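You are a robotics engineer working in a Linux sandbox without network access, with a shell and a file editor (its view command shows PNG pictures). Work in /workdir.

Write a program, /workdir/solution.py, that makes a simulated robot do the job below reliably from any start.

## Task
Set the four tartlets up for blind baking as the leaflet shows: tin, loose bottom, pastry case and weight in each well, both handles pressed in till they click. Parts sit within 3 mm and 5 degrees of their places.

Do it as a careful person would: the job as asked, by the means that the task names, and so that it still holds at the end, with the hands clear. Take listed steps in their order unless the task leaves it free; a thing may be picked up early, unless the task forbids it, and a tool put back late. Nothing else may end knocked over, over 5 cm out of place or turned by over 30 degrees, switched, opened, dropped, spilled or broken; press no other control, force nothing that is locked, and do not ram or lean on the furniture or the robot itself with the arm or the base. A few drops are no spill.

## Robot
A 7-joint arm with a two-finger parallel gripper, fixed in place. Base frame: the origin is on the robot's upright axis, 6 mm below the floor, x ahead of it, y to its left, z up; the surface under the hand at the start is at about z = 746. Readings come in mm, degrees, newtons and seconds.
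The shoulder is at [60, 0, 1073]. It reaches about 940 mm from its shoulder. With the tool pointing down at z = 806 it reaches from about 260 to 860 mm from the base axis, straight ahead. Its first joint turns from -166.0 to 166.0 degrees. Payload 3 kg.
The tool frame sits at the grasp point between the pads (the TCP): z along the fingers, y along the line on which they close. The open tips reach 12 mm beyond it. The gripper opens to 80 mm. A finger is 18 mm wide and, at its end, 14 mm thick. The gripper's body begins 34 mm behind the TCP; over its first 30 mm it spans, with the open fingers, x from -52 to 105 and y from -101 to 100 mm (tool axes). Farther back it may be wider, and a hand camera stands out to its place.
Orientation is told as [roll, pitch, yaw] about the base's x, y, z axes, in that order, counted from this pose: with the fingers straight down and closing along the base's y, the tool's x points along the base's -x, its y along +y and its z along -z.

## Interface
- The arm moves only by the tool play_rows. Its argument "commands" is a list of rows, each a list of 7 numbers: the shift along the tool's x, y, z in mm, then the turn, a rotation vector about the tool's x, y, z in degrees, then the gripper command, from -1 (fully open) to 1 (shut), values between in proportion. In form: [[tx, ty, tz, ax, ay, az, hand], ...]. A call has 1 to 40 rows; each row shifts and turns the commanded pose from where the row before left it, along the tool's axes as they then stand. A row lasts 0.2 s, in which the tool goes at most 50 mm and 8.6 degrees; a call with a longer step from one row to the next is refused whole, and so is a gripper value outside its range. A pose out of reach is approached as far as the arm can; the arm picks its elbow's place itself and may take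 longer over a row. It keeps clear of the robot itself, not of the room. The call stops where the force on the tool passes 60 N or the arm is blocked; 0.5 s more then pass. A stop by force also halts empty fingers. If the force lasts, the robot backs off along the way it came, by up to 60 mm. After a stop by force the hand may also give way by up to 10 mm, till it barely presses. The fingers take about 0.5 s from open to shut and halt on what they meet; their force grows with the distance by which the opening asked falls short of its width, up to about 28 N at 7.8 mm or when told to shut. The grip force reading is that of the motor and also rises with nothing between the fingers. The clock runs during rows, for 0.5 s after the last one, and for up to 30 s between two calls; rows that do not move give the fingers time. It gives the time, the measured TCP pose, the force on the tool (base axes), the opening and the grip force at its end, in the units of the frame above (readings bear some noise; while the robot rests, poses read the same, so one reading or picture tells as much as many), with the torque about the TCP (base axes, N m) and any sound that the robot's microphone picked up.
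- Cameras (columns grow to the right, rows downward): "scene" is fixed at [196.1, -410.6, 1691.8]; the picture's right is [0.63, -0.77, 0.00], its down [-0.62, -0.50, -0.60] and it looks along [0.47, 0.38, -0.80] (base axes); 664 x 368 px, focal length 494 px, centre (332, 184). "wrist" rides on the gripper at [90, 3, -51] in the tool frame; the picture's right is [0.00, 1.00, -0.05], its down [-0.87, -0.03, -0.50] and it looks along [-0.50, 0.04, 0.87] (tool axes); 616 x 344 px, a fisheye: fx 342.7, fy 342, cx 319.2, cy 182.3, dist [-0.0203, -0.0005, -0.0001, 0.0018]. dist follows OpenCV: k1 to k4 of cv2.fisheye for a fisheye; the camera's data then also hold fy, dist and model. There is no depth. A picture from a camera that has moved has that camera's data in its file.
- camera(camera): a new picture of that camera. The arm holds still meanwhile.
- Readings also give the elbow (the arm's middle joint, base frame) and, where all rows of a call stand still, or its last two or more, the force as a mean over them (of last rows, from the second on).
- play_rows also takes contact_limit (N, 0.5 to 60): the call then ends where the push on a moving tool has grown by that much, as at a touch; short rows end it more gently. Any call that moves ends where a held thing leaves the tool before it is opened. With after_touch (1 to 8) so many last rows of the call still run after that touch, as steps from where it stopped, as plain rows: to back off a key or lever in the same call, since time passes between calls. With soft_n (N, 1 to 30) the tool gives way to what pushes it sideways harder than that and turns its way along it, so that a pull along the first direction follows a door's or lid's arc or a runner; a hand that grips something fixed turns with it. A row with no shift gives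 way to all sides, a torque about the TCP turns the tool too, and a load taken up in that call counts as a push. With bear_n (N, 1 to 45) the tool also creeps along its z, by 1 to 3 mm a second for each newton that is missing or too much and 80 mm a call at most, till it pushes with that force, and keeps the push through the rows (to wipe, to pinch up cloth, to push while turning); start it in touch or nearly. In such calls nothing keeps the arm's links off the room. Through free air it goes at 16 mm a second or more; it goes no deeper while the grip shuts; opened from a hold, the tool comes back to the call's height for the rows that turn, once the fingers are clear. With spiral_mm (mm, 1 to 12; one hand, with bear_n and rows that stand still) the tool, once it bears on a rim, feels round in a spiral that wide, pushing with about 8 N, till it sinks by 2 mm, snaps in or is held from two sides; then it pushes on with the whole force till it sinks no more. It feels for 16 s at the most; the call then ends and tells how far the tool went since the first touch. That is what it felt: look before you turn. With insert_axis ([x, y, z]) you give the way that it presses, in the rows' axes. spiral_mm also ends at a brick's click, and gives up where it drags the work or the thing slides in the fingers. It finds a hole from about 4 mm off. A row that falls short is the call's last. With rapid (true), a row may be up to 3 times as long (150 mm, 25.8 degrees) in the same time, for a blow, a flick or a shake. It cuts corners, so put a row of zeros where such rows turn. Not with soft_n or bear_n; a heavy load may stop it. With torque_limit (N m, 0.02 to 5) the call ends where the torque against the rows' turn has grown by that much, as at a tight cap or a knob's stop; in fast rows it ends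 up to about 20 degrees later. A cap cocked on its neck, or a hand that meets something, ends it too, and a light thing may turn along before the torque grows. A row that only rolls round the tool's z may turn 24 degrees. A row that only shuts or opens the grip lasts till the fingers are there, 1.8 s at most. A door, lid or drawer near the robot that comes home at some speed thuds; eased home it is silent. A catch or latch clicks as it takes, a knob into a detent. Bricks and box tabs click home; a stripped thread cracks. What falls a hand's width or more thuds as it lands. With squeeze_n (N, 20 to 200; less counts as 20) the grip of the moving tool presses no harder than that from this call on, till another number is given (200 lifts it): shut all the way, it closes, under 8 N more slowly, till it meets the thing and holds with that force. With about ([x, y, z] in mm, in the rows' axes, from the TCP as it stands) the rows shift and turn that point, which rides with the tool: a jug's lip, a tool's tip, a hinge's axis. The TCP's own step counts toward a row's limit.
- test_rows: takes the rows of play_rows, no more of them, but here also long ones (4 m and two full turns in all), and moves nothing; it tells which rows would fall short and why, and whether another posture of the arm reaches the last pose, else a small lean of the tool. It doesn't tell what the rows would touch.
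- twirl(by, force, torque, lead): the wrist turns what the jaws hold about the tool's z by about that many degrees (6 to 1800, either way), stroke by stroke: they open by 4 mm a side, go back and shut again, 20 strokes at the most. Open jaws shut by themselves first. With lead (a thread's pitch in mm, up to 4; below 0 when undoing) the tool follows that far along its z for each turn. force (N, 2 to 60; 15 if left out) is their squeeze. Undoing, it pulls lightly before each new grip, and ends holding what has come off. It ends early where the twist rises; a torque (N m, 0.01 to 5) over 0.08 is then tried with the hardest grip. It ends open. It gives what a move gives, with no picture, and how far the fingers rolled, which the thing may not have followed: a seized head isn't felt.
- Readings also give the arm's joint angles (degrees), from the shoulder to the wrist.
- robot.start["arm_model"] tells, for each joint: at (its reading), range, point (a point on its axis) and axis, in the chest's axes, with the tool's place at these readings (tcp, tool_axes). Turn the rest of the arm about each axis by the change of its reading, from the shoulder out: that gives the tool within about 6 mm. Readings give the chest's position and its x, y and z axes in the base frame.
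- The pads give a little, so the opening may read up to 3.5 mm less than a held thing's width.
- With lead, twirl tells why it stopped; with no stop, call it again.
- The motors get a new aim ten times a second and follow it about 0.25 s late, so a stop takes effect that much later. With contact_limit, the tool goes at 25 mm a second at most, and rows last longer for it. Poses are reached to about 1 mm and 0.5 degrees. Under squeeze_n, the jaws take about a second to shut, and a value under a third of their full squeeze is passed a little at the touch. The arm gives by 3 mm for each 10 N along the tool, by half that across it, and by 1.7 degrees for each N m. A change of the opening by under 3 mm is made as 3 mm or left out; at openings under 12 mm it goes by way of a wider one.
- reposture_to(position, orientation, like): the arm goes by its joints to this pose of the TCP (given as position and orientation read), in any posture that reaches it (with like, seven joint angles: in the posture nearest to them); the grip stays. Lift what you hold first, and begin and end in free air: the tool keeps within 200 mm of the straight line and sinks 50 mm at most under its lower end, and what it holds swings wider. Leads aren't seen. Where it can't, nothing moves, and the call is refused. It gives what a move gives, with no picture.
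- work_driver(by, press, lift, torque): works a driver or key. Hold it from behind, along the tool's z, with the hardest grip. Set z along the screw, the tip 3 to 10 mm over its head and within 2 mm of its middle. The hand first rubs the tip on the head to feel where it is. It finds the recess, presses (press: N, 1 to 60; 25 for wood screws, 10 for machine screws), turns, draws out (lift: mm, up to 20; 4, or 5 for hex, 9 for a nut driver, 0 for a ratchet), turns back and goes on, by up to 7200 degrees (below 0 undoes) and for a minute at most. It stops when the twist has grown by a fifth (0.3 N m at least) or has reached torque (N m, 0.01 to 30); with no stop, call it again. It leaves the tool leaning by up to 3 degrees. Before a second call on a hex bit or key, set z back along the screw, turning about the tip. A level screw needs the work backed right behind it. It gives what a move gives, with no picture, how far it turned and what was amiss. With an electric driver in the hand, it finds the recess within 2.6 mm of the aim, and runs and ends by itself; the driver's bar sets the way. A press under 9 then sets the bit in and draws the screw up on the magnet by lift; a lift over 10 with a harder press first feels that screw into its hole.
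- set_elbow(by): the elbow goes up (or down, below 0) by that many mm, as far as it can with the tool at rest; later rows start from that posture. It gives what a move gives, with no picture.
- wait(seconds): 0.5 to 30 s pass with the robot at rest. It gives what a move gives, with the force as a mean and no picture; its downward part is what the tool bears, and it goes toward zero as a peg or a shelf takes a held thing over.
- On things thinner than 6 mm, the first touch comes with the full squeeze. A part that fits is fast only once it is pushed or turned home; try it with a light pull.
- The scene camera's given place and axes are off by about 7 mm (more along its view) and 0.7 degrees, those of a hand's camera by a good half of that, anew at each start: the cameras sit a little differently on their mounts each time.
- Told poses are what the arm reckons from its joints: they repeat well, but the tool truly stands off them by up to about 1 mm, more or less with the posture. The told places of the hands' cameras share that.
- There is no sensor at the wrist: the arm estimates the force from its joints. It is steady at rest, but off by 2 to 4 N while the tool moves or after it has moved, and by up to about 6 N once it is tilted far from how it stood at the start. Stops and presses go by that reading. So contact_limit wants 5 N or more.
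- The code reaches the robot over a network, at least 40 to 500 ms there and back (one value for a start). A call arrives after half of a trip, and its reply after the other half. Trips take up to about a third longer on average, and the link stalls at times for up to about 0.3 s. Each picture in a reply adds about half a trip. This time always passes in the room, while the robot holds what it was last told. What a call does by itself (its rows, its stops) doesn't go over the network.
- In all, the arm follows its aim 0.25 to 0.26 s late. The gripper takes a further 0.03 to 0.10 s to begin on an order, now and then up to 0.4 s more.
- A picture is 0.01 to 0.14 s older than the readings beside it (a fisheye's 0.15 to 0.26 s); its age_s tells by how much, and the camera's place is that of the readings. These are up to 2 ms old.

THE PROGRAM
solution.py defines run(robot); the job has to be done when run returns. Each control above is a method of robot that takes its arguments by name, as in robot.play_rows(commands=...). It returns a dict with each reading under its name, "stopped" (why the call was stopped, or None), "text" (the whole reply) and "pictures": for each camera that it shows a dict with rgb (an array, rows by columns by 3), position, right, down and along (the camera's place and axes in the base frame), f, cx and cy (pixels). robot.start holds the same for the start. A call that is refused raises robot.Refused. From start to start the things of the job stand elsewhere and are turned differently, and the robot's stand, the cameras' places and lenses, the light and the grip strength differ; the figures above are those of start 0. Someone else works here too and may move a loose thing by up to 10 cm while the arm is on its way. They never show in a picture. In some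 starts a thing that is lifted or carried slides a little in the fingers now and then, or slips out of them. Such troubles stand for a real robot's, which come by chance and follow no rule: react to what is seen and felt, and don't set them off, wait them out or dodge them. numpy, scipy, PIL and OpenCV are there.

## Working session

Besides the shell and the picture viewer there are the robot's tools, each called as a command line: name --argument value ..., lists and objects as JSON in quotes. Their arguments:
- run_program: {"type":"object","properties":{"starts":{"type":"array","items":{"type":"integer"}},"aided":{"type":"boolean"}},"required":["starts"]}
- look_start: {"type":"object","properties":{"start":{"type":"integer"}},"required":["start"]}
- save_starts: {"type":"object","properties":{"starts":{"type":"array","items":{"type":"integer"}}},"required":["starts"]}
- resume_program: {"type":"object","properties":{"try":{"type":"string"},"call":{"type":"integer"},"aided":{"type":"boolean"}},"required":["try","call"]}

Start 0 reads:
t: 0.0
position: [349.1, 323.2, 1092.6]
orientation: [0.0, 0.1, 0.1]
wrist_force: [0.0, 0.0, 0.0]
torque: [0.0, 0.0, 0.0]
grip_width: 80.0
grasp_force: 0.0
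joint angles: [46.7, -20.7, 1.3, 137.3, 0.6, 63.5, 47.6]
elbow: [35.0, -24.0, 1398.1]
chest position: [-0.1, -0.2, 1072.9]
chest axes: [[1.0, 0.0004, 0.0], [-0.0004, 1.0, 0.0], [0.0, 0.0, 1.0]]
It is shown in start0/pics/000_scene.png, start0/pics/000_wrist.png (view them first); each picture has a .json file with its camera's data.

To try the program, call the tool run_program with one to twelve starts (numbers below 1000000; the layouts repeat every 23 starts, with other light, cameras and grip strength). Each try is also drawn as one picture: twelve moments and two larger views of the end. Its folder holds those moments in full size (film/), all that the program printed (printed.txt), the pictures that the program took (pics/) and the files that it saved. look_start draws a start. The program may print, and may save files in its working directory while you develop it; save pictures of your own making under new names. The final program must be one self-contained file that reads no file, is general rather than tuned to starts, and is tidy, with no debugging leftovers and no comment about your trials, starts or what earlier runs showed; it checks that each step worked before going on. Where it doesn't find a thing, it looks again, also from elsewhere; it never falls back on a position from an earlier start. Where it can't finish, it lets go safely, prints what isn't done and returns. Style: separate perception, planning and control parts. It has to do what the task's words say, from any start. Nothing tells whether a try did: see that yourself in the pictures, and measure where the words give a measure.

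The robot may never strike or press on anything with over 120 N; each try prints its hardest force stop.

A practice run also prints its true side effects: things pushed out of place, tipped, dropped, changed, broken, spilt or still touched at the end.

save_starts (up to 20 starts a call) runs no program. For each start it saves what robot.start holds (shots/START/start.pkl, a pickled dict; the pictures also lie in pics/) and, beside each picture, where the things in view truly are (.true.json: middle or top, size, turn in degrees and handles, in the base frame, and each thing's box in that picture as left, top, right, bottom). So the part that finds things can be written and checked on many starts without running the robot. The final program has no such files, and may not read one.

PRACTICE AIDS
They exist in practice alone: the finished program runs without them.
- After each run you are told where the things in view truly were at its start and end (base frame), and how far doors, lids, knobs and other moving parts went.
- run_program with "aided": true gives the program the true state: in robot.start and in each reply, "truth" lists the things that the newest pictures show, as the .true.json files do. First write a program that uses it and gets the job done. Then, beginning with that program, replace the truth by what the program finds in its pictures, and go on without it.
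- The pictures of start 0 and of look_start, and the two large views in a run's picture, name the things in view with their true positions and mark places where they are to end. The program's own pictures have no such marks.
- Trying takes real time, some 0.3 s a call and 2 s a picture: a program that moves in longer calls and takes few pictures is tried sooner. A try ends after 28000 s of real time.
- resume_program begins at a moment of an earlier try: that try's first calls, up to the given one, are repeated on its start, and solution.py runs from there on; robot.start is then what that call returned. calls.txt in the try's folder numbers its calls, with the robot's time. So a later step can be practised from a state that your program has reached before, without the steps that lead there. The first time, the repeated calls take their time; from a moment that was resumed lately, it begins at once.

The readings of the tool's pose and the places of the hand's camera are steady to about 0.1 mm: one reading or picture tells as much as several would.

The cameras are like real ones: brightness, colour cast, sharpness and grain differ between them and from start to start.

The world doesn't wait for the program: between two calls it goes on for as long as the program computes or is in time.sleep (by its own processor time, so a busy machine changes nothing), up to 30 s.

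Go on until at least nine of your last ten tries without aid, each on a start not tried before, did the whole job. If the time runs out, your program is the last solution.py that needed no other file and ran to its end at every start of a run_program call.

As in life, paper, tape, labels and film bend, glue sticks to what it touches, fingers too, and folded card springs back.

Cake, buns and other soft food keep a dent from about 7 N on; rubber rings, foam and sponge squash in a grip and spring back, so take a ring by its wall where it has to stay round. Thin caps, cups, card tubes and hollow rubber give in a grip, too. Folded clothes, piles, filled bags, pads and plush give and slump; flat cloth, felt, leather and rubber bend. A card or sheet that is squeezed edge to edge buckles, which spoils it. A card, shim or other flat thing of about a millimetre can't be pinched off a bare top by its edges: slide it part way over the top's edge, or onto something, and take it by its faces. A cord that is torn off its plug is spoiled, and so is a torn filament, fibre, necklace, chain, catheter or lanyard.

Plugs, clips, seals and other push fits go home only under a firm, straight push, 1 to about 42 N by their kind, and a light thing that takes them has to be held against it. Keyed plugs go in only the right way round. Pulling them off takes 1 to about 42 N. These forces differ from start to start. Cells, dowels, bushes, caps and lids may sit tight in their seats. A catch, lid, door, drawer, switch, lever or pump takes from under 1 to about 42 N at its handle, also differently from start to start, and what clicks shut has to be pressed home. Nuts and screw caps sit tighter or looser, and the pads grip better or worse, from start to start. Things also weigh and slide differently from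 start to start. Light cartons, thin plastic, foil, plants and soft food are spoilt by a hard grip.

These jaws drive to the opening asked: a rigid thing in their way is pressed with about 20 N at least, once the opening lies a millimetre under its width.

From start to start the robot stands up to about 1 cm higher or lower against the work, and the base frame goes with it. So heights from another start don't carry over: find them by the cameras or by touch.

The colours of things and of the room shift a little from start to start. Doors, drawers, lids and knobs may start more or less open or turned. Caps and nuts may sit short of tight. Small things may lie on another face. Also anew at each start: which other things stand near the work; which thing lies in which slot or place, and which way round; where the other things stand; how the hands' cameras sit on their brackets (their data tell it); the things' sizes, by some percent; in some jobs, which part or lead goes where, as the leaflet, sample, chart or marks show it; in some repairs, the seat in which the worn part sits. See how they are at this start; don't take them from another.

```bash
cd /workdir && ls -laR . | head -50 && cat start0/pics/*.json
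```

```text
.:
total 16
drwxr-xr-x  4 agent agent 4096 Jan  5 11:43 .
drwxr-xr-x 22 root  root  4096 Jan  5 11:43 ..
drwxr-xr-x  2 agent agent 4096 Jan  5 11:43 pics
drwxr-xr-x  3 agent agent 4096 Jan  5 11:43 start0

./pics:
total 8
drwxr-xr-x 2 agent agent 4096 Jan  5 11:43 .
drwxr-xr-x 4 agent agent 4096 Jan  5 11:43 ..

./start0:
total 12
drwxr-xr-x 3 agent agent 4096 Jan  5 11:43 .
drwxr-xr-x 4 agent agent 4096 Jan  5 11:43 ..
drwxr-xr-x 2 agent agent 4096 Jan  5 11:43 pics

./start0/pics:
total 732
drwxr-xr-x 2 agent agent   4096 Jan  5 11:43 .
drwxr-xr-x 3 agent agent   4096 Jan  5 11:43 ..
-rw-r--r-- 1 agent agent    195 Jan  1  1970 000_scene.json
-rw-r--r-- 1 agent agent 438017 Jan  1  1970 000_scene.png
-rw-r--r-- 1 agent agent    272 Jan  1  1970 000_wrist.json
-rw-r--r-- 1 agent agent 291387 Jan  1  1970 000_wrist.png
{"position": [196.1, -410.6, 1691.8], "right": [0.633, -0.7742, 0.0], "down": [-0.6167, -0.5042, -0.6045], "along": [0.468, 0.3826, -0.7966], "f": 494.4, "cx": 332.0, "cy": 184.0, "age_s": 0.092}{"position": [260.2, 325.4, 1142.3], "right": [-0.0007, 0.9987, 0.0519], "down": [0.8689, -0.025, 0.4944], "along": [0.495, 0.0454, -0.8677], "f": 342.7, "cx": 319.2, "cy": 182.3, "fy": 342.0, "dist": [-0.0203, -0.0005, -0.0001, 0.0018], "model": "fisheye", "age_s": 0.22}
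```

View /workdir/start0/pics/000_scene.png

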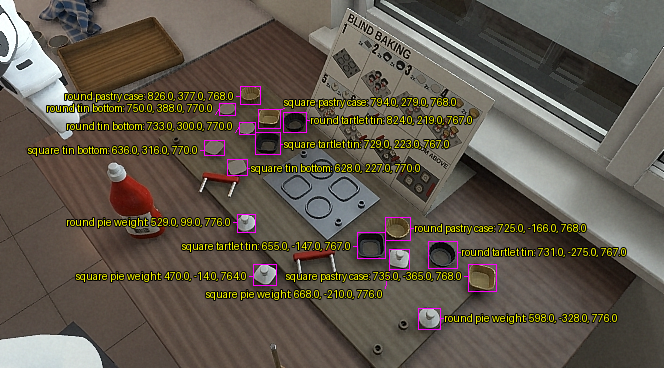

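View /workdir/start0/pics/000_wrist.png

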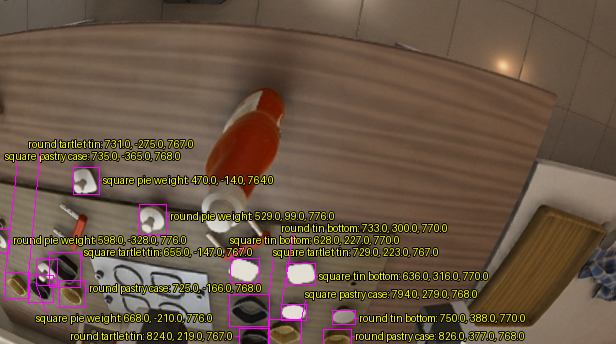

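save_starts --starts '[0,1,2,3,4,5,6,7,8,9,10,11]'

```text
shots/0: start.pkl, pics/000_scene.true.json, pics/000_wrist.true.json
shots/1: start.pkl, pics/000_scene.true.json, pics/000_wrist.true.json
shots/2: start.pkl, pics/000_scene.true.json, pics/000_wrist.true.json
shots/3: start.pkl, pics/000_scene.true.json, pics/000_wrist.true.json
shots/4: start.pkl, pics/000_scene.true.json, pics/000_wrist.true.json
shots/5: start.pkl, pics/000_scene.true.json, pics/000_wrist.true.json
shots/6: start.pkl, pics/000_scene.true.json, pics/000_wrist.true.json
shots/7: start.pkl, pics/000_scene.true.json, pics/000_wrist.true.json
shots/8: start.pkl, pics/000_scene.true.json, pics/000_wrist.true.json
shots/9: start.pkl, pics/000_scene.true.json, pics/000_wrist.true.json
shots/10: start.pkl, pics/000_scene.true.json, pics/000_wrist.true.json
shots/11: start.pkl, pics/000_scene.true.json, pics/000_wrist.true.json
```

```bash
cd /workdir && ls -R shots | head -40; cat shots/0/pics/*scene*.true.json; nproc; free -g; python3 -c "import cv2, scipy, numpy; print(cv2.__version__, scipy.__version__, numpy.__version__)"; pip list 2>/dev/null
```

```text
shots:
0
1
10
11
2
3
4
5
6
7
8
9

shots/0:
pics
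start.pkl

shots/0/pics:
000_scene.json
000_scene.png
000_scene.true.json
000_wrist.json
000_wrist.png
000_wrist.true.json

shots/1:
pics
start.pkl

shots/1/pics:
000_scene.json
000_scene.png
000_scene.true.json
000_wrist.json
000_wrist.png
000_wrist.true.json

shots/10:
pics
{"time_s": 0.0, "things": [{"name": "round tartlet tin", "centre": [824.0, 219.0, 767.0], "size": [58.0, 58.0, 19.0], "yaw": 5.0, "tilt": 0, "foot_top_z": [758.0, 777.0], "box": [283, 112, 306, 132]}, {"name": "round tin bottom", "centre": [750.0, 388.0, 770.0], "size": [41.0, 41.0, 2.0], "yaw": -96.0, "tilt": 0, "foot_top_z": [770.0, 771.0], "box": [219, 103, 235, 115]}, {"name": "round pastry case", "centre": [725.0, -166.0, 768.0], "size": [53.0, 53.0, 20.0], "yaw": 136.0, "tilt": 0, "foot_top_z": [758.0, 778.0], "box": [385, 217, 410, 240]}, {"name": "round pie weight", "centre": [598.0, -328.0, 776.0], "size": [40.0, 40.0, 36.0], "yaw": 150.0, "tilt": 0, "foot_top_z": [758.0, 794.0], "box": [418, 308, 440, 329]}, {"name": "square tartlet tin", "centre": [655.0, -147.0, 767.0], "size": [58.0, 58.0, 19.0], "yaw": -141.0, "tilt": 0, "foot_top_z": [758.0, 777.0], "box": [357, 232, 385, 258]}, {"name": "square tin bottom", "centre": [636.0, 316.0, 770.0], "size": [41.0, 41.0, 2.0], "yaw": -79.0, "tilt": 0, "foot_top_z": [770.0, 771.0], "box": [204, 140, 224, 155]}, {"name": "square pastry case", "centre": [794.0, 279.0, 768.0], "size": [53.0, 53.0, 20.0], "yaw": -56.0, "tilt": 0, "foot_top_z": [758.0, 778.0], "box": [258, 109, 280, 128]}, {"name": "square pie weight", "centre": [668.0, -210.0, 776.0], "size": [40.0, 40.0, 36.0], "yaw": 115.0, "tilt": 0, "foot_top_z": [758.0, 794.0], "box": [389, 249, 409, 269]}, {"name": "square tartlet tin", "centre": [729.0, 223.0, 767.0], "size": [58.0, 58.0, 19.0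], "yaw": 33.0, "tilt": 0, "foot_top_z": [758.0, 777.0], "box": [255, 132, 280, 154]}, {"name": "square tin bottom", "centre": [628.0, 227.0, 770.0], "size": [41.0, 41.0, 2.0], "yaw": -117.0, "tilt": 0, "foot_top_z": [770.0, 771.0], "box": [227, 159, 247, 175]}, {"name": "square pastry case", "centre": [735.0, -365.0, 768.0], "size": [53.0, 53.0, 20.0], "yaw": 23.0, "tilt": 0, "foot_top_z": [758.0, 778.0], "box": [468, 264, 496, 291]}, {"name": "square pie weight", "centre": [470.0, -14.0, 764.0], "size": [40.0, 40.0, 36.0], "yaw": 99.0, "tilt": 0, "foot_top_z": [746.0, 782.0], "box": [253, 264, 276, 285]}, {"name": "round tartlet tin", "centre": [731.0, -275.0, 767.0], "size": [58.0, 58.0, 19.0], "yaw": -135.0, "tilt": 0, "foot_top_z": [758.0, 777.0], "box": [428, 241, 457, 268]}, {"name": "round tin bottom", "centre": [733.0, 300.0, 770.0], "size": [41.0, 41.0, 2.0], "yaw": -90.0, "tilt": 0, "foot_top_z": [770.0, 771.0], "box": [239, 122, 255, 134]}, {"name": "round pastry case", "centre": [826.0, 377.0, 768.0], "size": [53.0, 53.0, 20.0], "yaw": -171.0, "tilt": 0, "foot_top_z": [758.0, 778.0], "box": [240, 86, 260, 104]}, {"name": "round pie weight", "centre": [529.0, 99.0, 776.0], "size": [40.0, 40.0, 36.0], "yaw": 177.0, "tilt": 0, "foot_top_z": [758.0, 794.0], "box": [237, 214, 255, 232]}]}2
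               total        used        free      shared  buff/cache   available
Mem:               3           0           3           0           0           3
Swap:              0           0           0
4.12.0 1.16.1 2.3.5
```

```bash
cd /workdir && mkdir -p v && python3 -c "
import pickle, numpy as np
s=pickle.load(open('shots/0/start.pkl','rb'))
for k,v in s.items():
    if k=='pictures':
        for c,p in v.items(): print(c,{a:(b if a!='rgb' else b.shape) for a,b in p.items()})
    else: print(k,':',v)
from PIL import Image
im=Image.open('shots/0/pics/000_scene.png'); im.resize((im.width*3,im.height*3),Image.LANCZOS).save('v/a.png')
im=Image.open('shots/0/pics/000_wrist.png'); im.resize((im.width*3,im.height*3),Image.LANCZOS).save('v/b.png')
"
```

```text
stopped : None
text : t: 0.0
position: [349.1, 323.2, 1092.6]
orientation: [0.0, 0.1, 0.1]
wrist_force: [0.0, 0.0, 0.0]
torque: [0.0, 0.0, 0.0]
grip_width: 80.0
grasp_force: 0.0
joint angles: [46.7, -20.7, 1.3, 137.3, 0.6, 63.5, 47.6]
elbow: [35.0, -24.0, 1398.1]
chest position: [-0.1, -0.2, 1072.9]
chest axes: [[1.0, 0.0004, 0.0], [-0.0004, 1.0, 0.0], [0.0, 0.0, 1.0]]
t : 0.0
position : [349.1, 323.2, 1092.6]
orientation : [0.0, 0.1, 0.1]
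wrist_force : [0.0, 0.0, 0.0]
torque : [0.0, 0.0, 0.0]
grip_width : 80.0
grasp_force : 0.0
joint angles : [46.7, -20.7, 1.3, 137.3, 0.6, 63.5, 47.6]
elbow : [35.0, -24.0, 1398.1]
chest position : [-0.1, -0.2, 1072.9]
chest axes : [[1.0, 0.0004, 0.0], [-0.0004, 1.0, 0.0], [0.0, 0.0, 1.0]]
scene {'position': array([ 196.1, -410.6, 1691.8]), 'right': array([ 0.633 , -0.7742,  0.    ]), 'down': array([-0.6167, -0.5042, -0.6045]), 'along': array([ 0.468 ,  0.3826, -0.7966]), 'f': 494.4, 'cx': 332.0, 'cy': 184.0, 'age_s': 0.092, 'rgb': (368, 664, 3)}
wrist {'position': array([ 260.2,  325.4, 1142.3]), 'right': array([-7.000e-04,  9.987e-01,  5.190e-02]), 'down': array([ 0.8689, -0.025 ,  0.4944]), 'along': array([ 0.495 ,  0.0454, -0.8677]), 'f': 342.7, 'cx': 319.2, 'cy': 182.3, 'fy': 342.0, 'dist': array([-0.0203, -0.0005, -0.0001,  0.0018]), 'model': 'fisheye', 'age_s': 0.22, 'rgb': (344, 616, 3)}
arm_model : {'at': [46.74, -20.7, 1.29, 137.27, 0.56, 63.45, 47.63], 'range': [[-164.0, 164.0], [-99.0, 99.0], [-164.0, 164.0], [6.0, 174.0], [-164.0, 164.0], [-33.0, 179.0], [-209.0, 119.0]], 'point': [[60.0, 0.0, 0.0], [60.0, 0.0, 0.0], [-16.5, -81.4, 295.6], [35.0, -23.9, 324.8], [290.3, 258.0, 226.8], [290.3, 258.0, 226.8], [349.4, 323.1, 119.7]], 'axis': [[0.0, 0.0, 1.0], [-0.7283, 0.6853, 0.0], [-0.2422, -0.2574, 0.9354], [-0.7426, 0.6697, -0.008], [0.6016, 0.6618, -0.4473], [-0.7396, 0.673, 0.0008], [-0.0009, 0.0002, -1.0]], 'slides': [False, False, False, False, False, False, False], 'tcp': [349.3, 323.2, 19.7], 'tool_axes': [[-1.0, -0.0012, 0.0009], [-0.0012, 1.0, 0.0002], [-0.0009, 0.0002, -1.0]]}
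```

View /workdir/v/a.png

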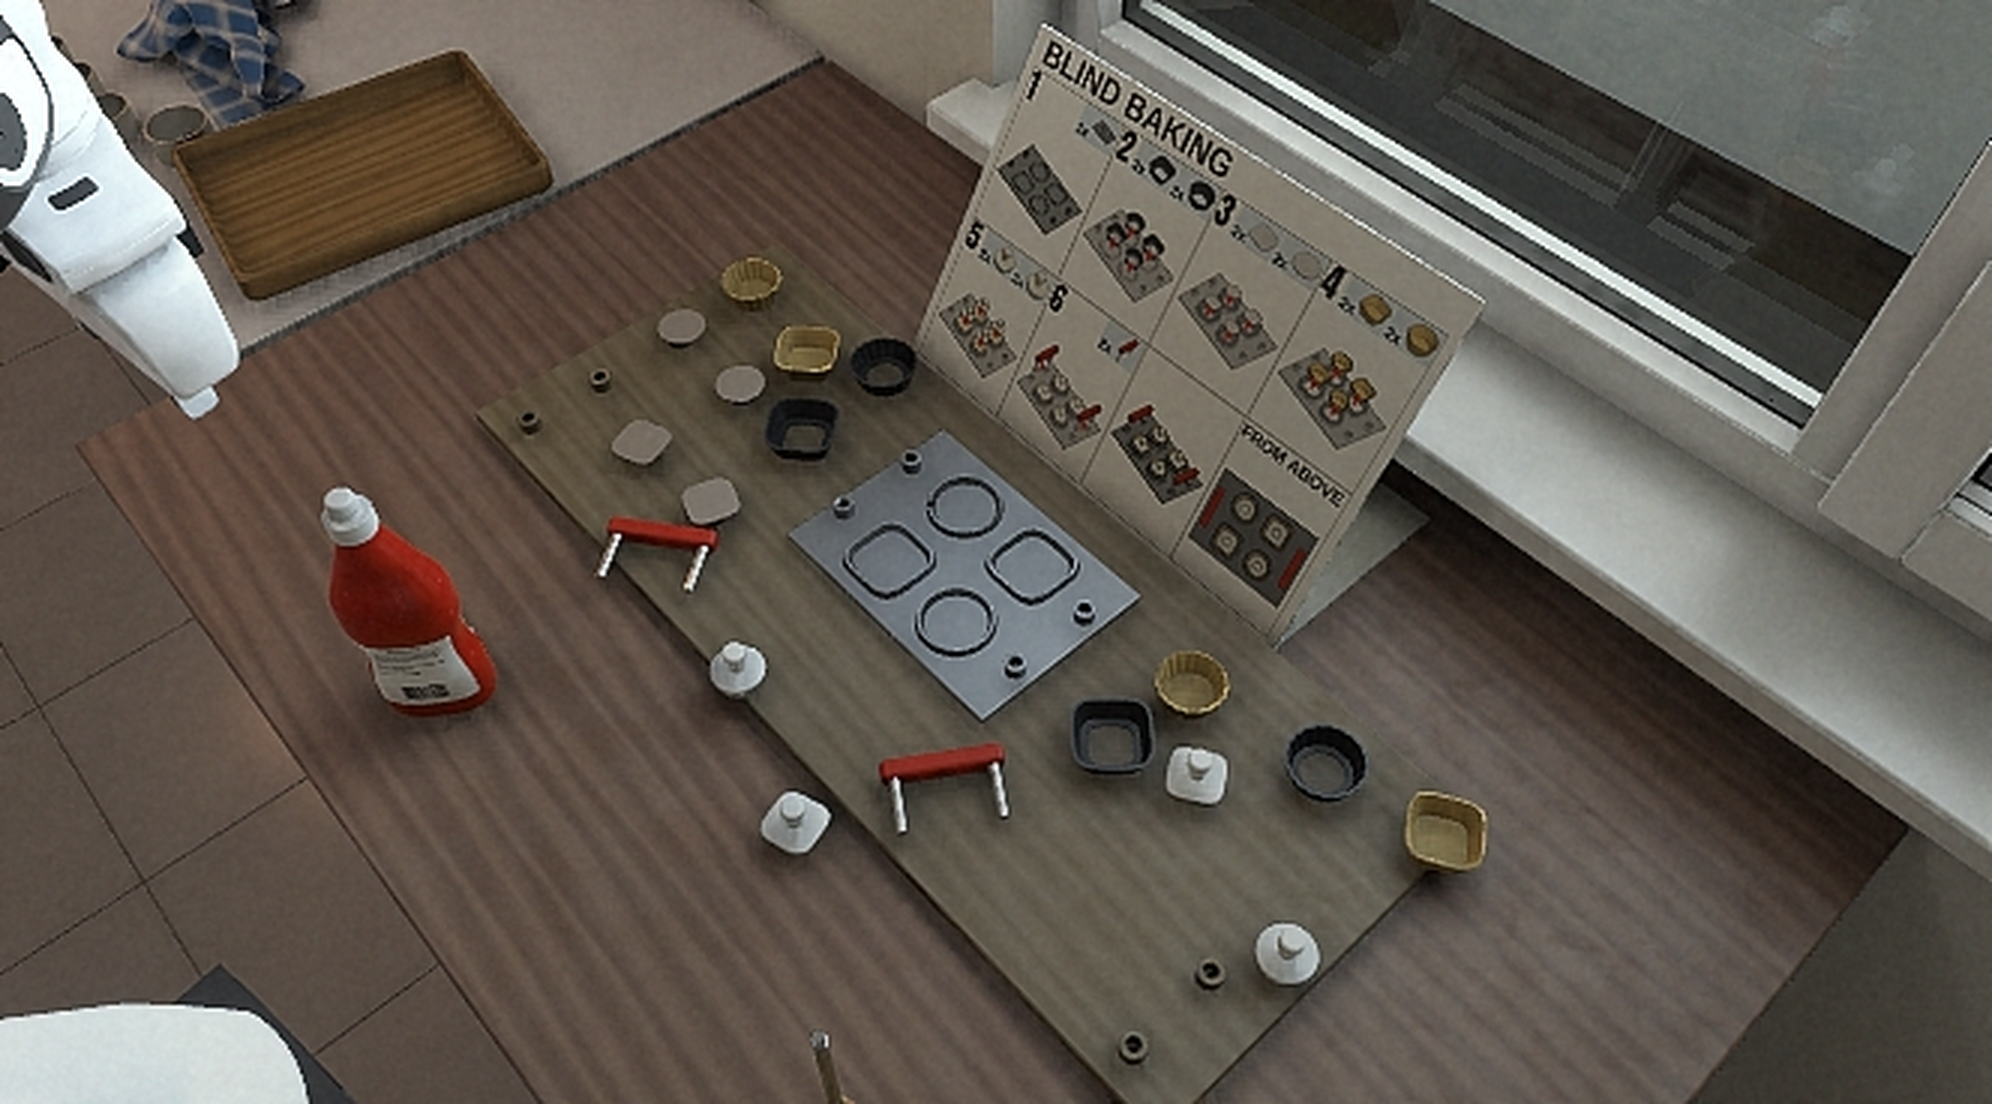

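```bash
cd /workdir && python3 -c "
from PIL import Image
for g in range(3):
    W=Image.new('RGB',(664*3,368*3))
    for i in range(4):
        im=Image.open(f'shots/{g*4+i}/pics/000_scene.png').resize((996,552),Image.LANCZOS)
        W.paste(im,((i%2)*996,(i//2)*552))
    W.save(f'v/m{g}.png')
"
python3 -c "
import json
for s in range(12):
    print(s)
    for t in json.load(open(f'/workdir/shots/{s}/pics/000_scene.true.json'))['things']:
        print('  ',t['name'],t['centre'],t['size'],t['yaw'],t['tilt'],t['foot_top_z'])
" | head -90
```

```text
0
   round tartlet tin [824.0, 219.0, 767.0] [58.0, 58.0, 19.0] 5.0 0 [758.0, 777.0]
   round tin bottom [750.0, 388.0, 770.0] [41.0, 41.0, 2.0] -96.0 0 [770.0, 771.0]
   round pastry case [725.0, -166.0, 768.0] [53.0, 53.0, 20.0] 136.0 0 [758.0, 778.0]
   round pie weight [598.0, -328.0, 776.0] [40.0, 40.0, 36.0] 150.0 0 [758.0, 794.0]
   square tartlet tin [655.0, -147.0, 767.0] [58.0, 58.0, 19.0] -141.0 0 [758.0, 777.0]
   square tin bottom [636.0, 316.0, 770.0] [41.0, 41.0, 2.0] -79.0 0 [770.0, 771.0]
   square pastry case [794.0, 279.0, 768.0] [53.0, 53.0, 20.0] -56.0 0 [758.0, 778.0]
   square pie weight [668.0, -210.0, 776.0] [40.0, 40.0, 36.0] 115.0 0 [758.0, 794.0]
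   square tartlet tin [729.0, 223.0, 767.0] [58.0, 58.0, 19.0] 33.0 0 [758.0, 777.0]
   square tin bottom [628.0, 227.0, 770.0] [41.0, 41.0, 2.0] -117.0 0 [770.0, 771.0]
   square pastry case [735.0, -365.0, 768.0] [53.0, 53.0, 20.0] 23.0 0 [758.0, 778.0]
   square pie weight [470.0, -14.0, 764.0] [40.0, 40.0, 36.0] 99.0 0 [746.0, 782.0]
   round tartlet tin [731.0, -275.0, 767.0] [58.0, 58.0, 19.0] -135.0 0 [758.0, 777.0]
   round tin bottom [733.0, 300.0, 770.0] [41.0, 41.0, 2.0] -90.0 0 [770.0, 771.0]
   round pastry case [826.0, 377.0, 768.0] [53.0, 53.0, 20.0] -171.0 0 [758.0, 778.0]
   round pie weight [529.0, 99.0, 776.0] [40.0, 40.0, 36.0] 177.0 0 [758.0, 794.0]
1
   round tartlet tin [675.0, 267.0, 764.0] [58.0, 58.0, 19.0] -105.0 0 [755.0, 774.0]
   round tin bottom [694.0, 335.0, 767.0] [41.0, 41.0, 2.0] 86.0 0 [767.0, 768.0]
   round pastry case [768.0, 258.0, 765.0] [53.0, 53.0, 20.0] -174.0 0 [755.0, 775.0]
   round pie weight [596.0, -183.0, 773.0] [40.0, 40.0, 36.0] -10.0 0 [755.0, 791.0]
   square tartlet tin [703.0, -114.0, 764.0] [58.0, 58.0, 19.0] 167.0 0 [755.0, 774.0]
   square tin bottom [679.0, 424.0, 767.0] [41.0, 41.0, 2.0] 131.0 0 [767.0, 768.0]
   square pastry case [822.0, -84.0, 765.0] [53.0, 53.0, 20.0] 105.0 0 [755.0, 775.0]
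   square pie weight [740.0, -178.0, 773.0] [40.0, 40.0, 36.0] -41.0 0 [755.0, 791.0]
   square tartlet tin [773.0, 340.0, 764.0] [58.0, 58.0, 19.0] 38.0 0 [755.0, 774.0]
   square tin bottom [601.0, 236.0, 767.0] [41.0, 41.0, 2.0] 104.0 0 [767.0, 768.0]
   square pastry case [810.0, -281.0, 765.0] [53.0, 53.0, 20.0] -83.0 0 [755.0, 775.0]
   square pie weight [602.0, -42.0, 773.0] [40.0, 40.0, 36.0] 59.0 0 [755.0, 791.0]
   round tartlet tin [823.0, -202.0, 764.0] [58.0, 58.0, 19.0] 43.0 0 [755.0, 774.0]
   round tin bottom [599.0, 326.0, 767.0] [41.0, 41.0, 2.0] 117.0 0 [767.0, 768.0]
   round pastry case [752.0, 445.0, 765.0] [53.0, 53.0, 20.0] 127.0 0 [755.0, 775.0]
   round pie weight [744.0, -256.0, 773.0] [40.0, 40.0, 36.0] -95.0 0 [755.0, 791.0]
2
   round tartlet tin [795.0, -264.0, 766.0] [58.0, 58.0, 19.0] -55.0 0 [757.0, 776.0]
   round tin bottom [594.0, 343.0, 770.0] [41.0, 41.0, 2.0] 88.0 0 [769.0, 771.0]
   round pastry case [806.0, 461.0, 767.0] [53.0, 53.0, 20.0] 8.0 0 [757.0, 777.0]
   round pie weight [735.0, -205.0, 775.0] [40.0, 40.0, 36.0] 179.0 0 [757.0, 793.0]
   square tartlet tin [823.0, 363.0, 766.0] [58.0, 58.0, 19.0] -51.0 0 [757.0, 776.0]
   square tin bottom [687.0, 434.0, 770.0] [41.0, 41.0, 2.0] 77.0 0 [769.0, 771.0]
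   square pastry case [824.0, -194.0, 767.0] [53.0, 53.0, 20.0] 128.0 0 [757.0, 777.0]
   square pie weight [703.0, -307.0, 775.0] [40.0, 40.0, 36.0] 47.0 0 [757.0, 793.0]
   square tartlet tin [699.0, 264.0, 766.0] [58.0, 58.0, 19.0] -3.0 0 [757.0, 776.0]
   square tin bottom [688.0, 344.0, 770.0] [41.0, 41.0, 2.0] -104.0 0 [769.0, 771.0]
   square pastry case [767.0, -106.0, 767.0] [53.0, 53.0, 20.0] -46.0 0 [757.0, 777.0]
   square pie weight [567.0, -101.0, 775.0] [40.0, 40.0, 36.0] 126.0 0 [757.0, 793.0]
   round tartlet tin [660.0, -76.0, 766.0] [58.0, 58.0, 19.0] -141.0 0 [757.0, 776.0]
   round tin bottom [593.0, 252.0, 770.0] [41.0, 41.0, 2.0] -71.0 0 [769.0, 771.0]
   round pastry case [770.0, 238.0, 767.0] [53.0, 53.0, 20.0] 24.0 0 [757.0, 777.0]
   round pie weight [545.0, -202.0, 775.0] [40.0, 40.0, 36.0] 176.0 0 [757.0, 793.0]
3
   round tartlet tin [615.0, 294.0, 770.0] [58.0, 58.0, 19.0] 9.0 0 [760.0, 779.0]
   round tin bottom [627.0, 388.0, 773.0] [41.0, 41.0, 2.0] 113.0 0 [772.0, 774.0]
   round pastry case [817.0, -18.0, 770.0] [53.0, 53.0, 20.0] 119.0 0 [760.0, 781.0]
   round pie weight [695.0, -147.0, 778.0] [40.0, 40.0, 36.0] -112.0 0 [760.0, 796.0]
   square tartlet tin [735.0, 407.0, 770.0] [58.0, 58.0, 19.0] 45.0 0 [760.0, 779.0]
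   square tin bottom [602.0, 469.0, 773.0] [41.0, 41.0, 2.0] -81.0 0 [772.0, 774.0]
   square pastry case [721.0, 317.0, 770.0] [53.0, 53.0, 20.0] 48.0 0 [760.0, 781.0]
   square pie weight [727.0, -241.0, 778.0] [40.0, 40.0, 36.0] -100.0 0 [760.0, 796.0]
   square tartlet tin [739.0, 539.0, 766.0] [58.0, 58.0, 19.0] 140.0 22 [744.0, 789.0]
   square tin bottom [535.0, 371.0, 773.0] [41.0, 41.0, 2.0] 78.0 0 [772.0, 774.0]
   square pastry case [880.0, -229.0, 770.0] [53.0, 53.0, 20.0] -167.0 0 [760.0, 781.0]
   square pie weight [564.0, -144.0, 778.0] [40.0, 40.0, 36.0] 26.0 0 [760.0, 796.0]
   round tartlet tin [855.0, -156.0, 770.0] [58.0, 58.0, 19.0] 99.0 0 [760.0, 779.0]
   round tin bottom [555.0, 273.0, 773.0] [41.0, 41.0, 2.0] 103.0 0 [772.0, 774.0]
   round pastry case [732.0, -23.0, 770.0] [53.0, 53.0, 20.0] 106.0 0 [760.0, 781.0]
   round pie weight [519.0, 103.0, 778.0] [40.0, 40.0, 36.0] 19.0 0 [760.0, 796.0]
4
   round tartlet tin [625.0, -500.0, 762.0] [58.0, 58.0, 19.0] 170.0 0 [752.0, 771.0]
   round tin bottom [595.0, 52.0, 765.0] [41.0, 41.0, 2.0] 107.0 0 [764.0, 766.0]
   round pastry case [788.0, 123.0, 763.0] [53.0, 53.0, 20.0] -92.0 0 [752.0, 773.0]
   round pie weight [697.0, -502.0, 770.0] [40.0, 40.0, 36.0] -17.0 0 [752.0, 788.0]
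   square tartlet tin [768.0, -316.0, 762.0] [58.0, 58.0, 19.0] -6.0 0 [752.0, 771.0]
   square tin bottom [685.0, 232.0, 765.0] [41.0, 41.0, 2.0] 63.0 0 [764.0, 766.0]
   square pastry case [762.0, 45.0, 763.0] [53.0, 53.0, 20.0] -158.0 0 [752.0, 773.0]
   square pie weight [661.0, -395.0, 770.0] [40.0, 40.0, 36.0] -36.0 0 [752.0, 788.0]
   square tartlet tin [833.0, 281.0, 757.0] [58.0, 58.0, 19.0] 51.0 18 [739.0, 775.0]
   square tin bottom [688.0, 132.0, 765.0] [41.0, 41.0, 2.0] 81.0 0 [764.0, 766.0]
   square pastry case [675.0, 36.0, 763.0] [53.0, 53.0, 20.0] -89.0 0 [752.0, 773.0]
   square pie weight [527.0, -66.0, 770.0] [40.0, 40.0, 36.0] 74.0 0 [752.0, 788.0]
   round tartlet tin [817.0, -441.0, 762.0] [58.0, 58.0, 19.0] -104.0 0 [752.0, 771.0]
   round tin bottom [591.0, 133.0, 765.0] [41.0, 41.0, 2.0] 103.0 0 [764.0, 766.0]
   round pastry case [693.0, -287.0, 763.0] [53.0, 53.0, 20.0] -162.0 0 [752.0, 773.0]
   round pie weight [482.0, -294.0, 763.0] [40.0, 40.0, 36.0] 57.0 24 [736.0, 791.0]
5
   round tartlet tin [777.0, -90.0, 756.0] [58.0, 58.0, 19.0] 23.0 0 [746.0, 765.0]
   round tin bottom [525.0, 432.0, 759.0] [41.0, 41.0, 2.0] -115.0 0 [758.0, 760.0]
   round pastry case [797.0, 30.0, 757.0] [53.0, 53.0, 20.0] -81.0 0 [746.0, 767.0]
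   round pie weight [643.0, -104.0, 764.0] [40.0, 40.0, 36.0] 61.0 0 [746.0, 782.0]Exception ignored on flushing sys.stdout:
BrokenPipeError: [Errno 32] Broken pipe
```

View /workdir/v/m0.png

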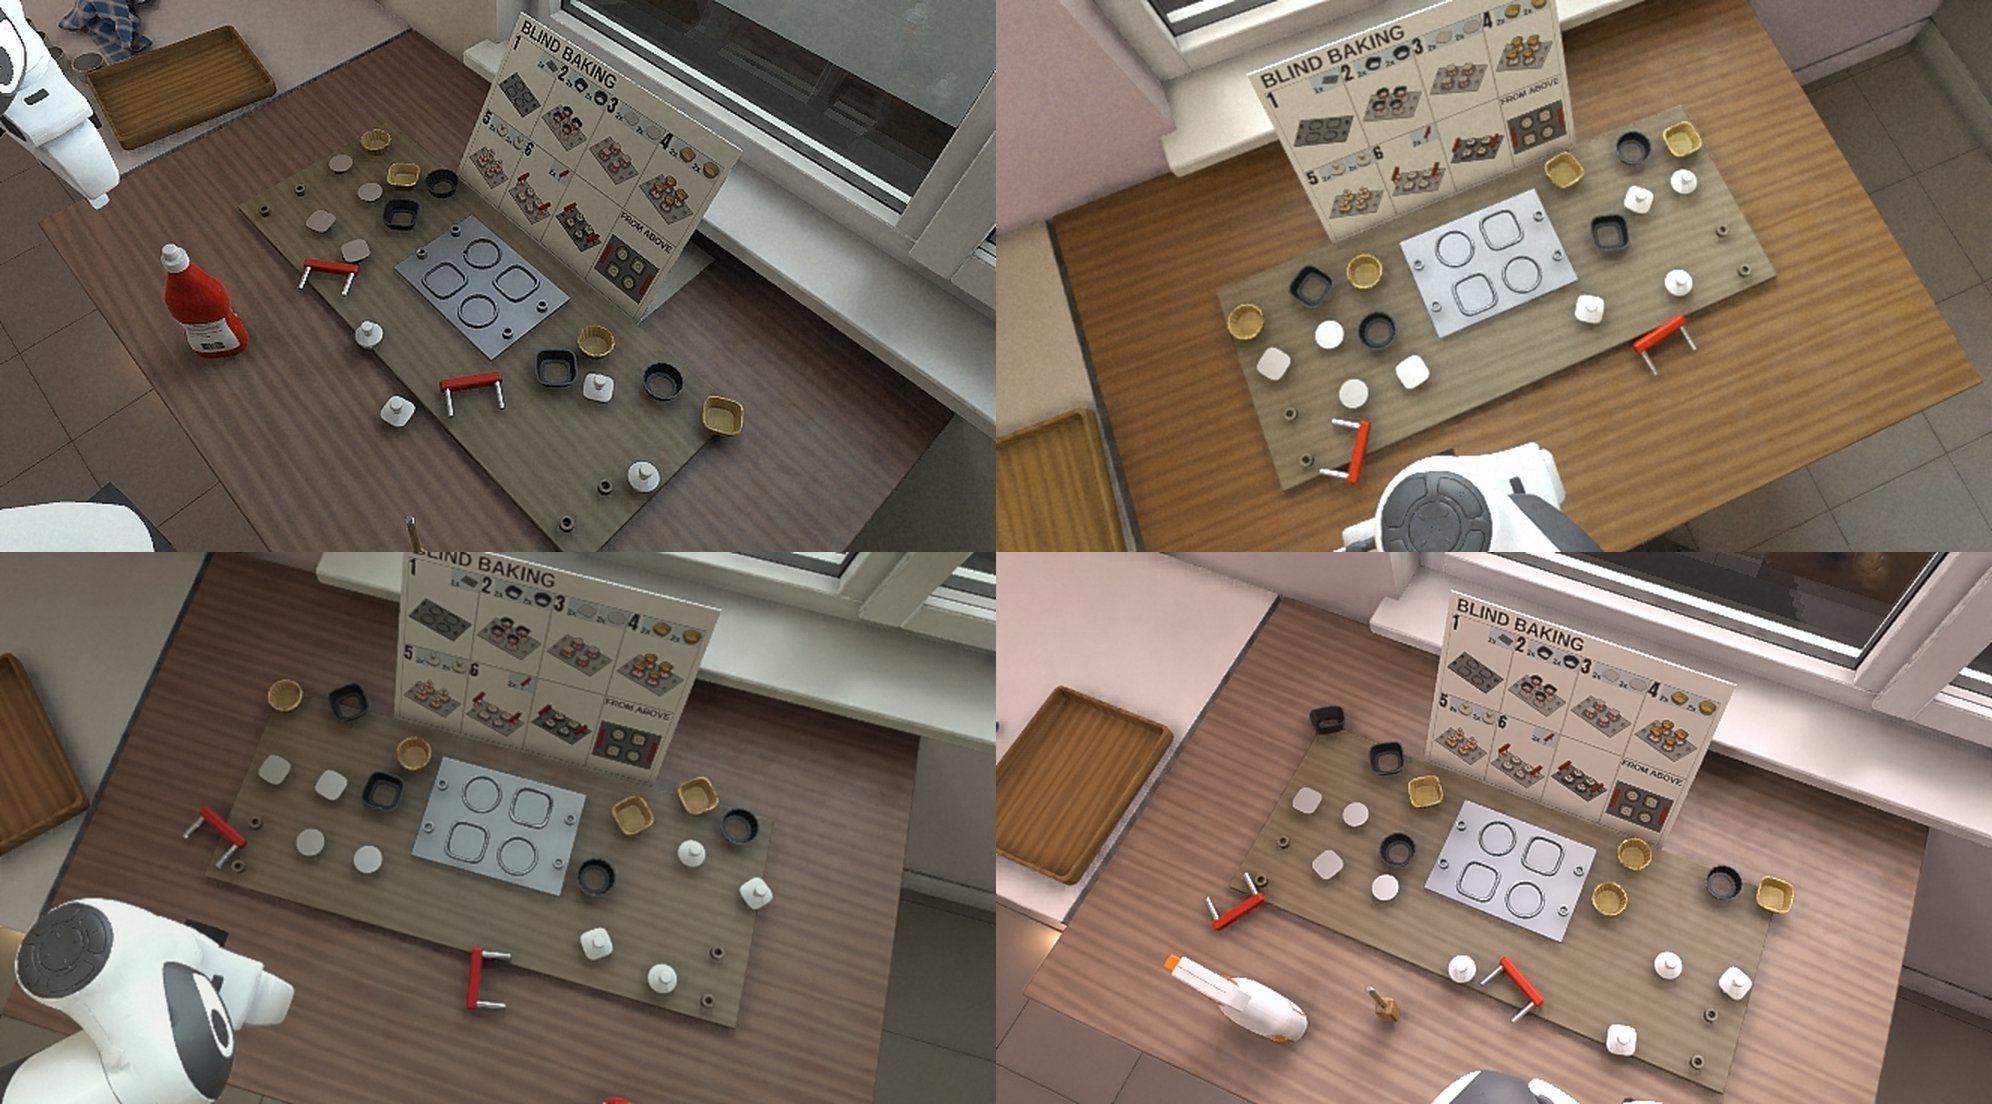

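View /workdir/v/m1.png

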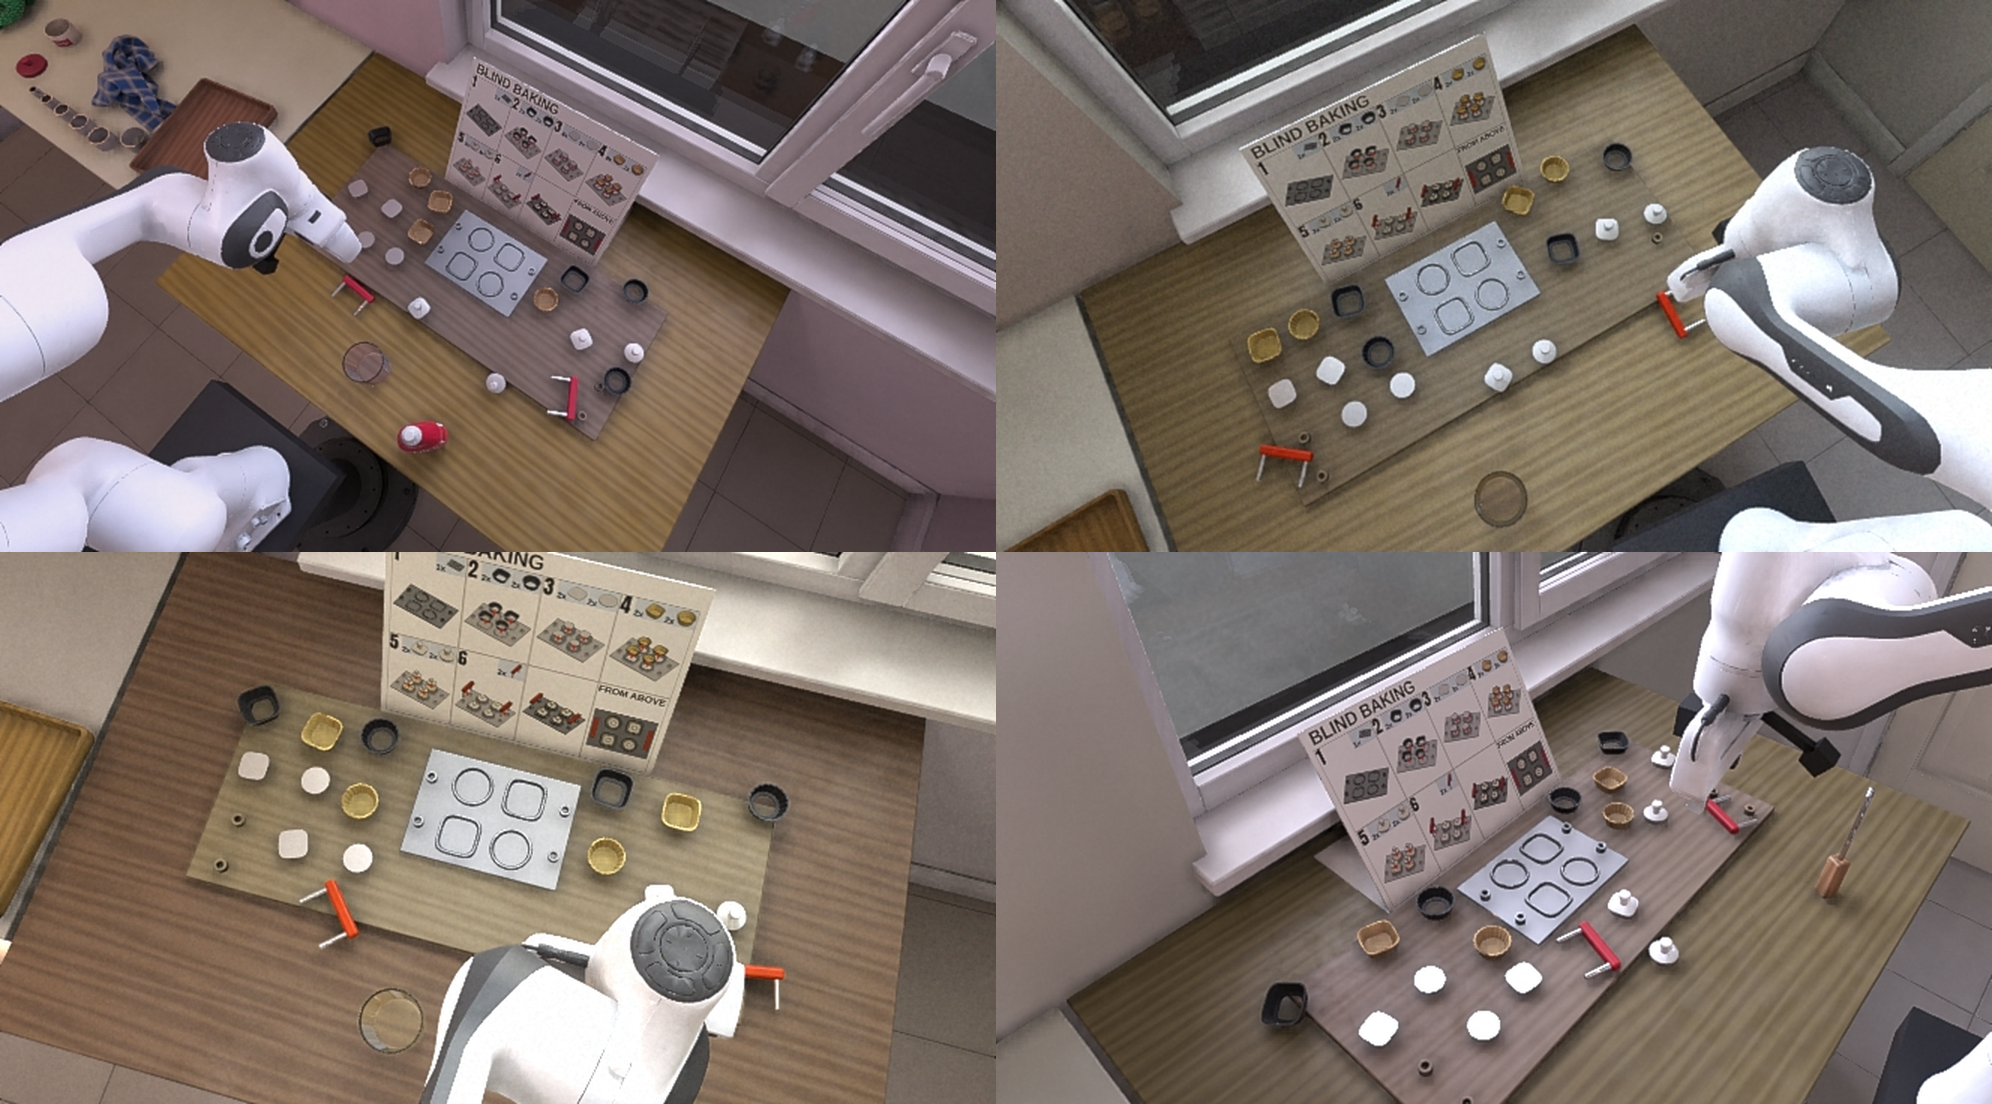

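save_starts --starts '[12,13,14,15,16,17,18,19,20,21,22,23,24,25,26,46,47]'

```text
shots/12: start.pkl, pics/000_scene.true.json, pics/000_wrist.true.json
shots/13: start.pkl, pics/000_scene.true.json, pics/000_wrist.true.json
shots/14: start.pkl, pics/000_scene.true.json, pics/000_wrist.true.json
shots/15: start.pkl, pics/000_scene.true.json, pics/000_wrist.true.json
shots/16: start.pkl, pics/000_scene.true.json, pics/000_wrist.true.json
shots/17: start.pkl, pics/000_scene.true.json, pics/000_wrist.true.json
shots/18: start.pkl, pics/000_scene.true.json, pics/000_wrist.true.json
shots/19: start.pkl, pics/000_scene.true.json, pics/000_wrist.true.json
shots/20: start.pkl, pics/000_scene.true.json, pics/000_wrist.true.json
shots/21: start.pkl, pics/000_scene.true.json, pics/000_wrist.true.json
shots/22: start.pkl, pics/000_scene.true.json, pics/000_wrist.true.json
shots/23: start.pkl, pics/000_scene.true.json, pics/000_wrist.true.json
shots/24: start.pkl, pics/000_scene.true.json, pics/000_wrist.true.json
shots/25: start.pkl, pics/000_scene.true.json, pics/000_wrist.true.json
shots/26: start.pkl, pics/000_scene.true.json, pics/000_wrist.true.json
shots/46: start.pkl, pics/000_scene.true.json, pics/000_wrist.true.json
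shots/47: start.pkl, pics/000_scene.true.json, pics/000_wrist.true.json
```

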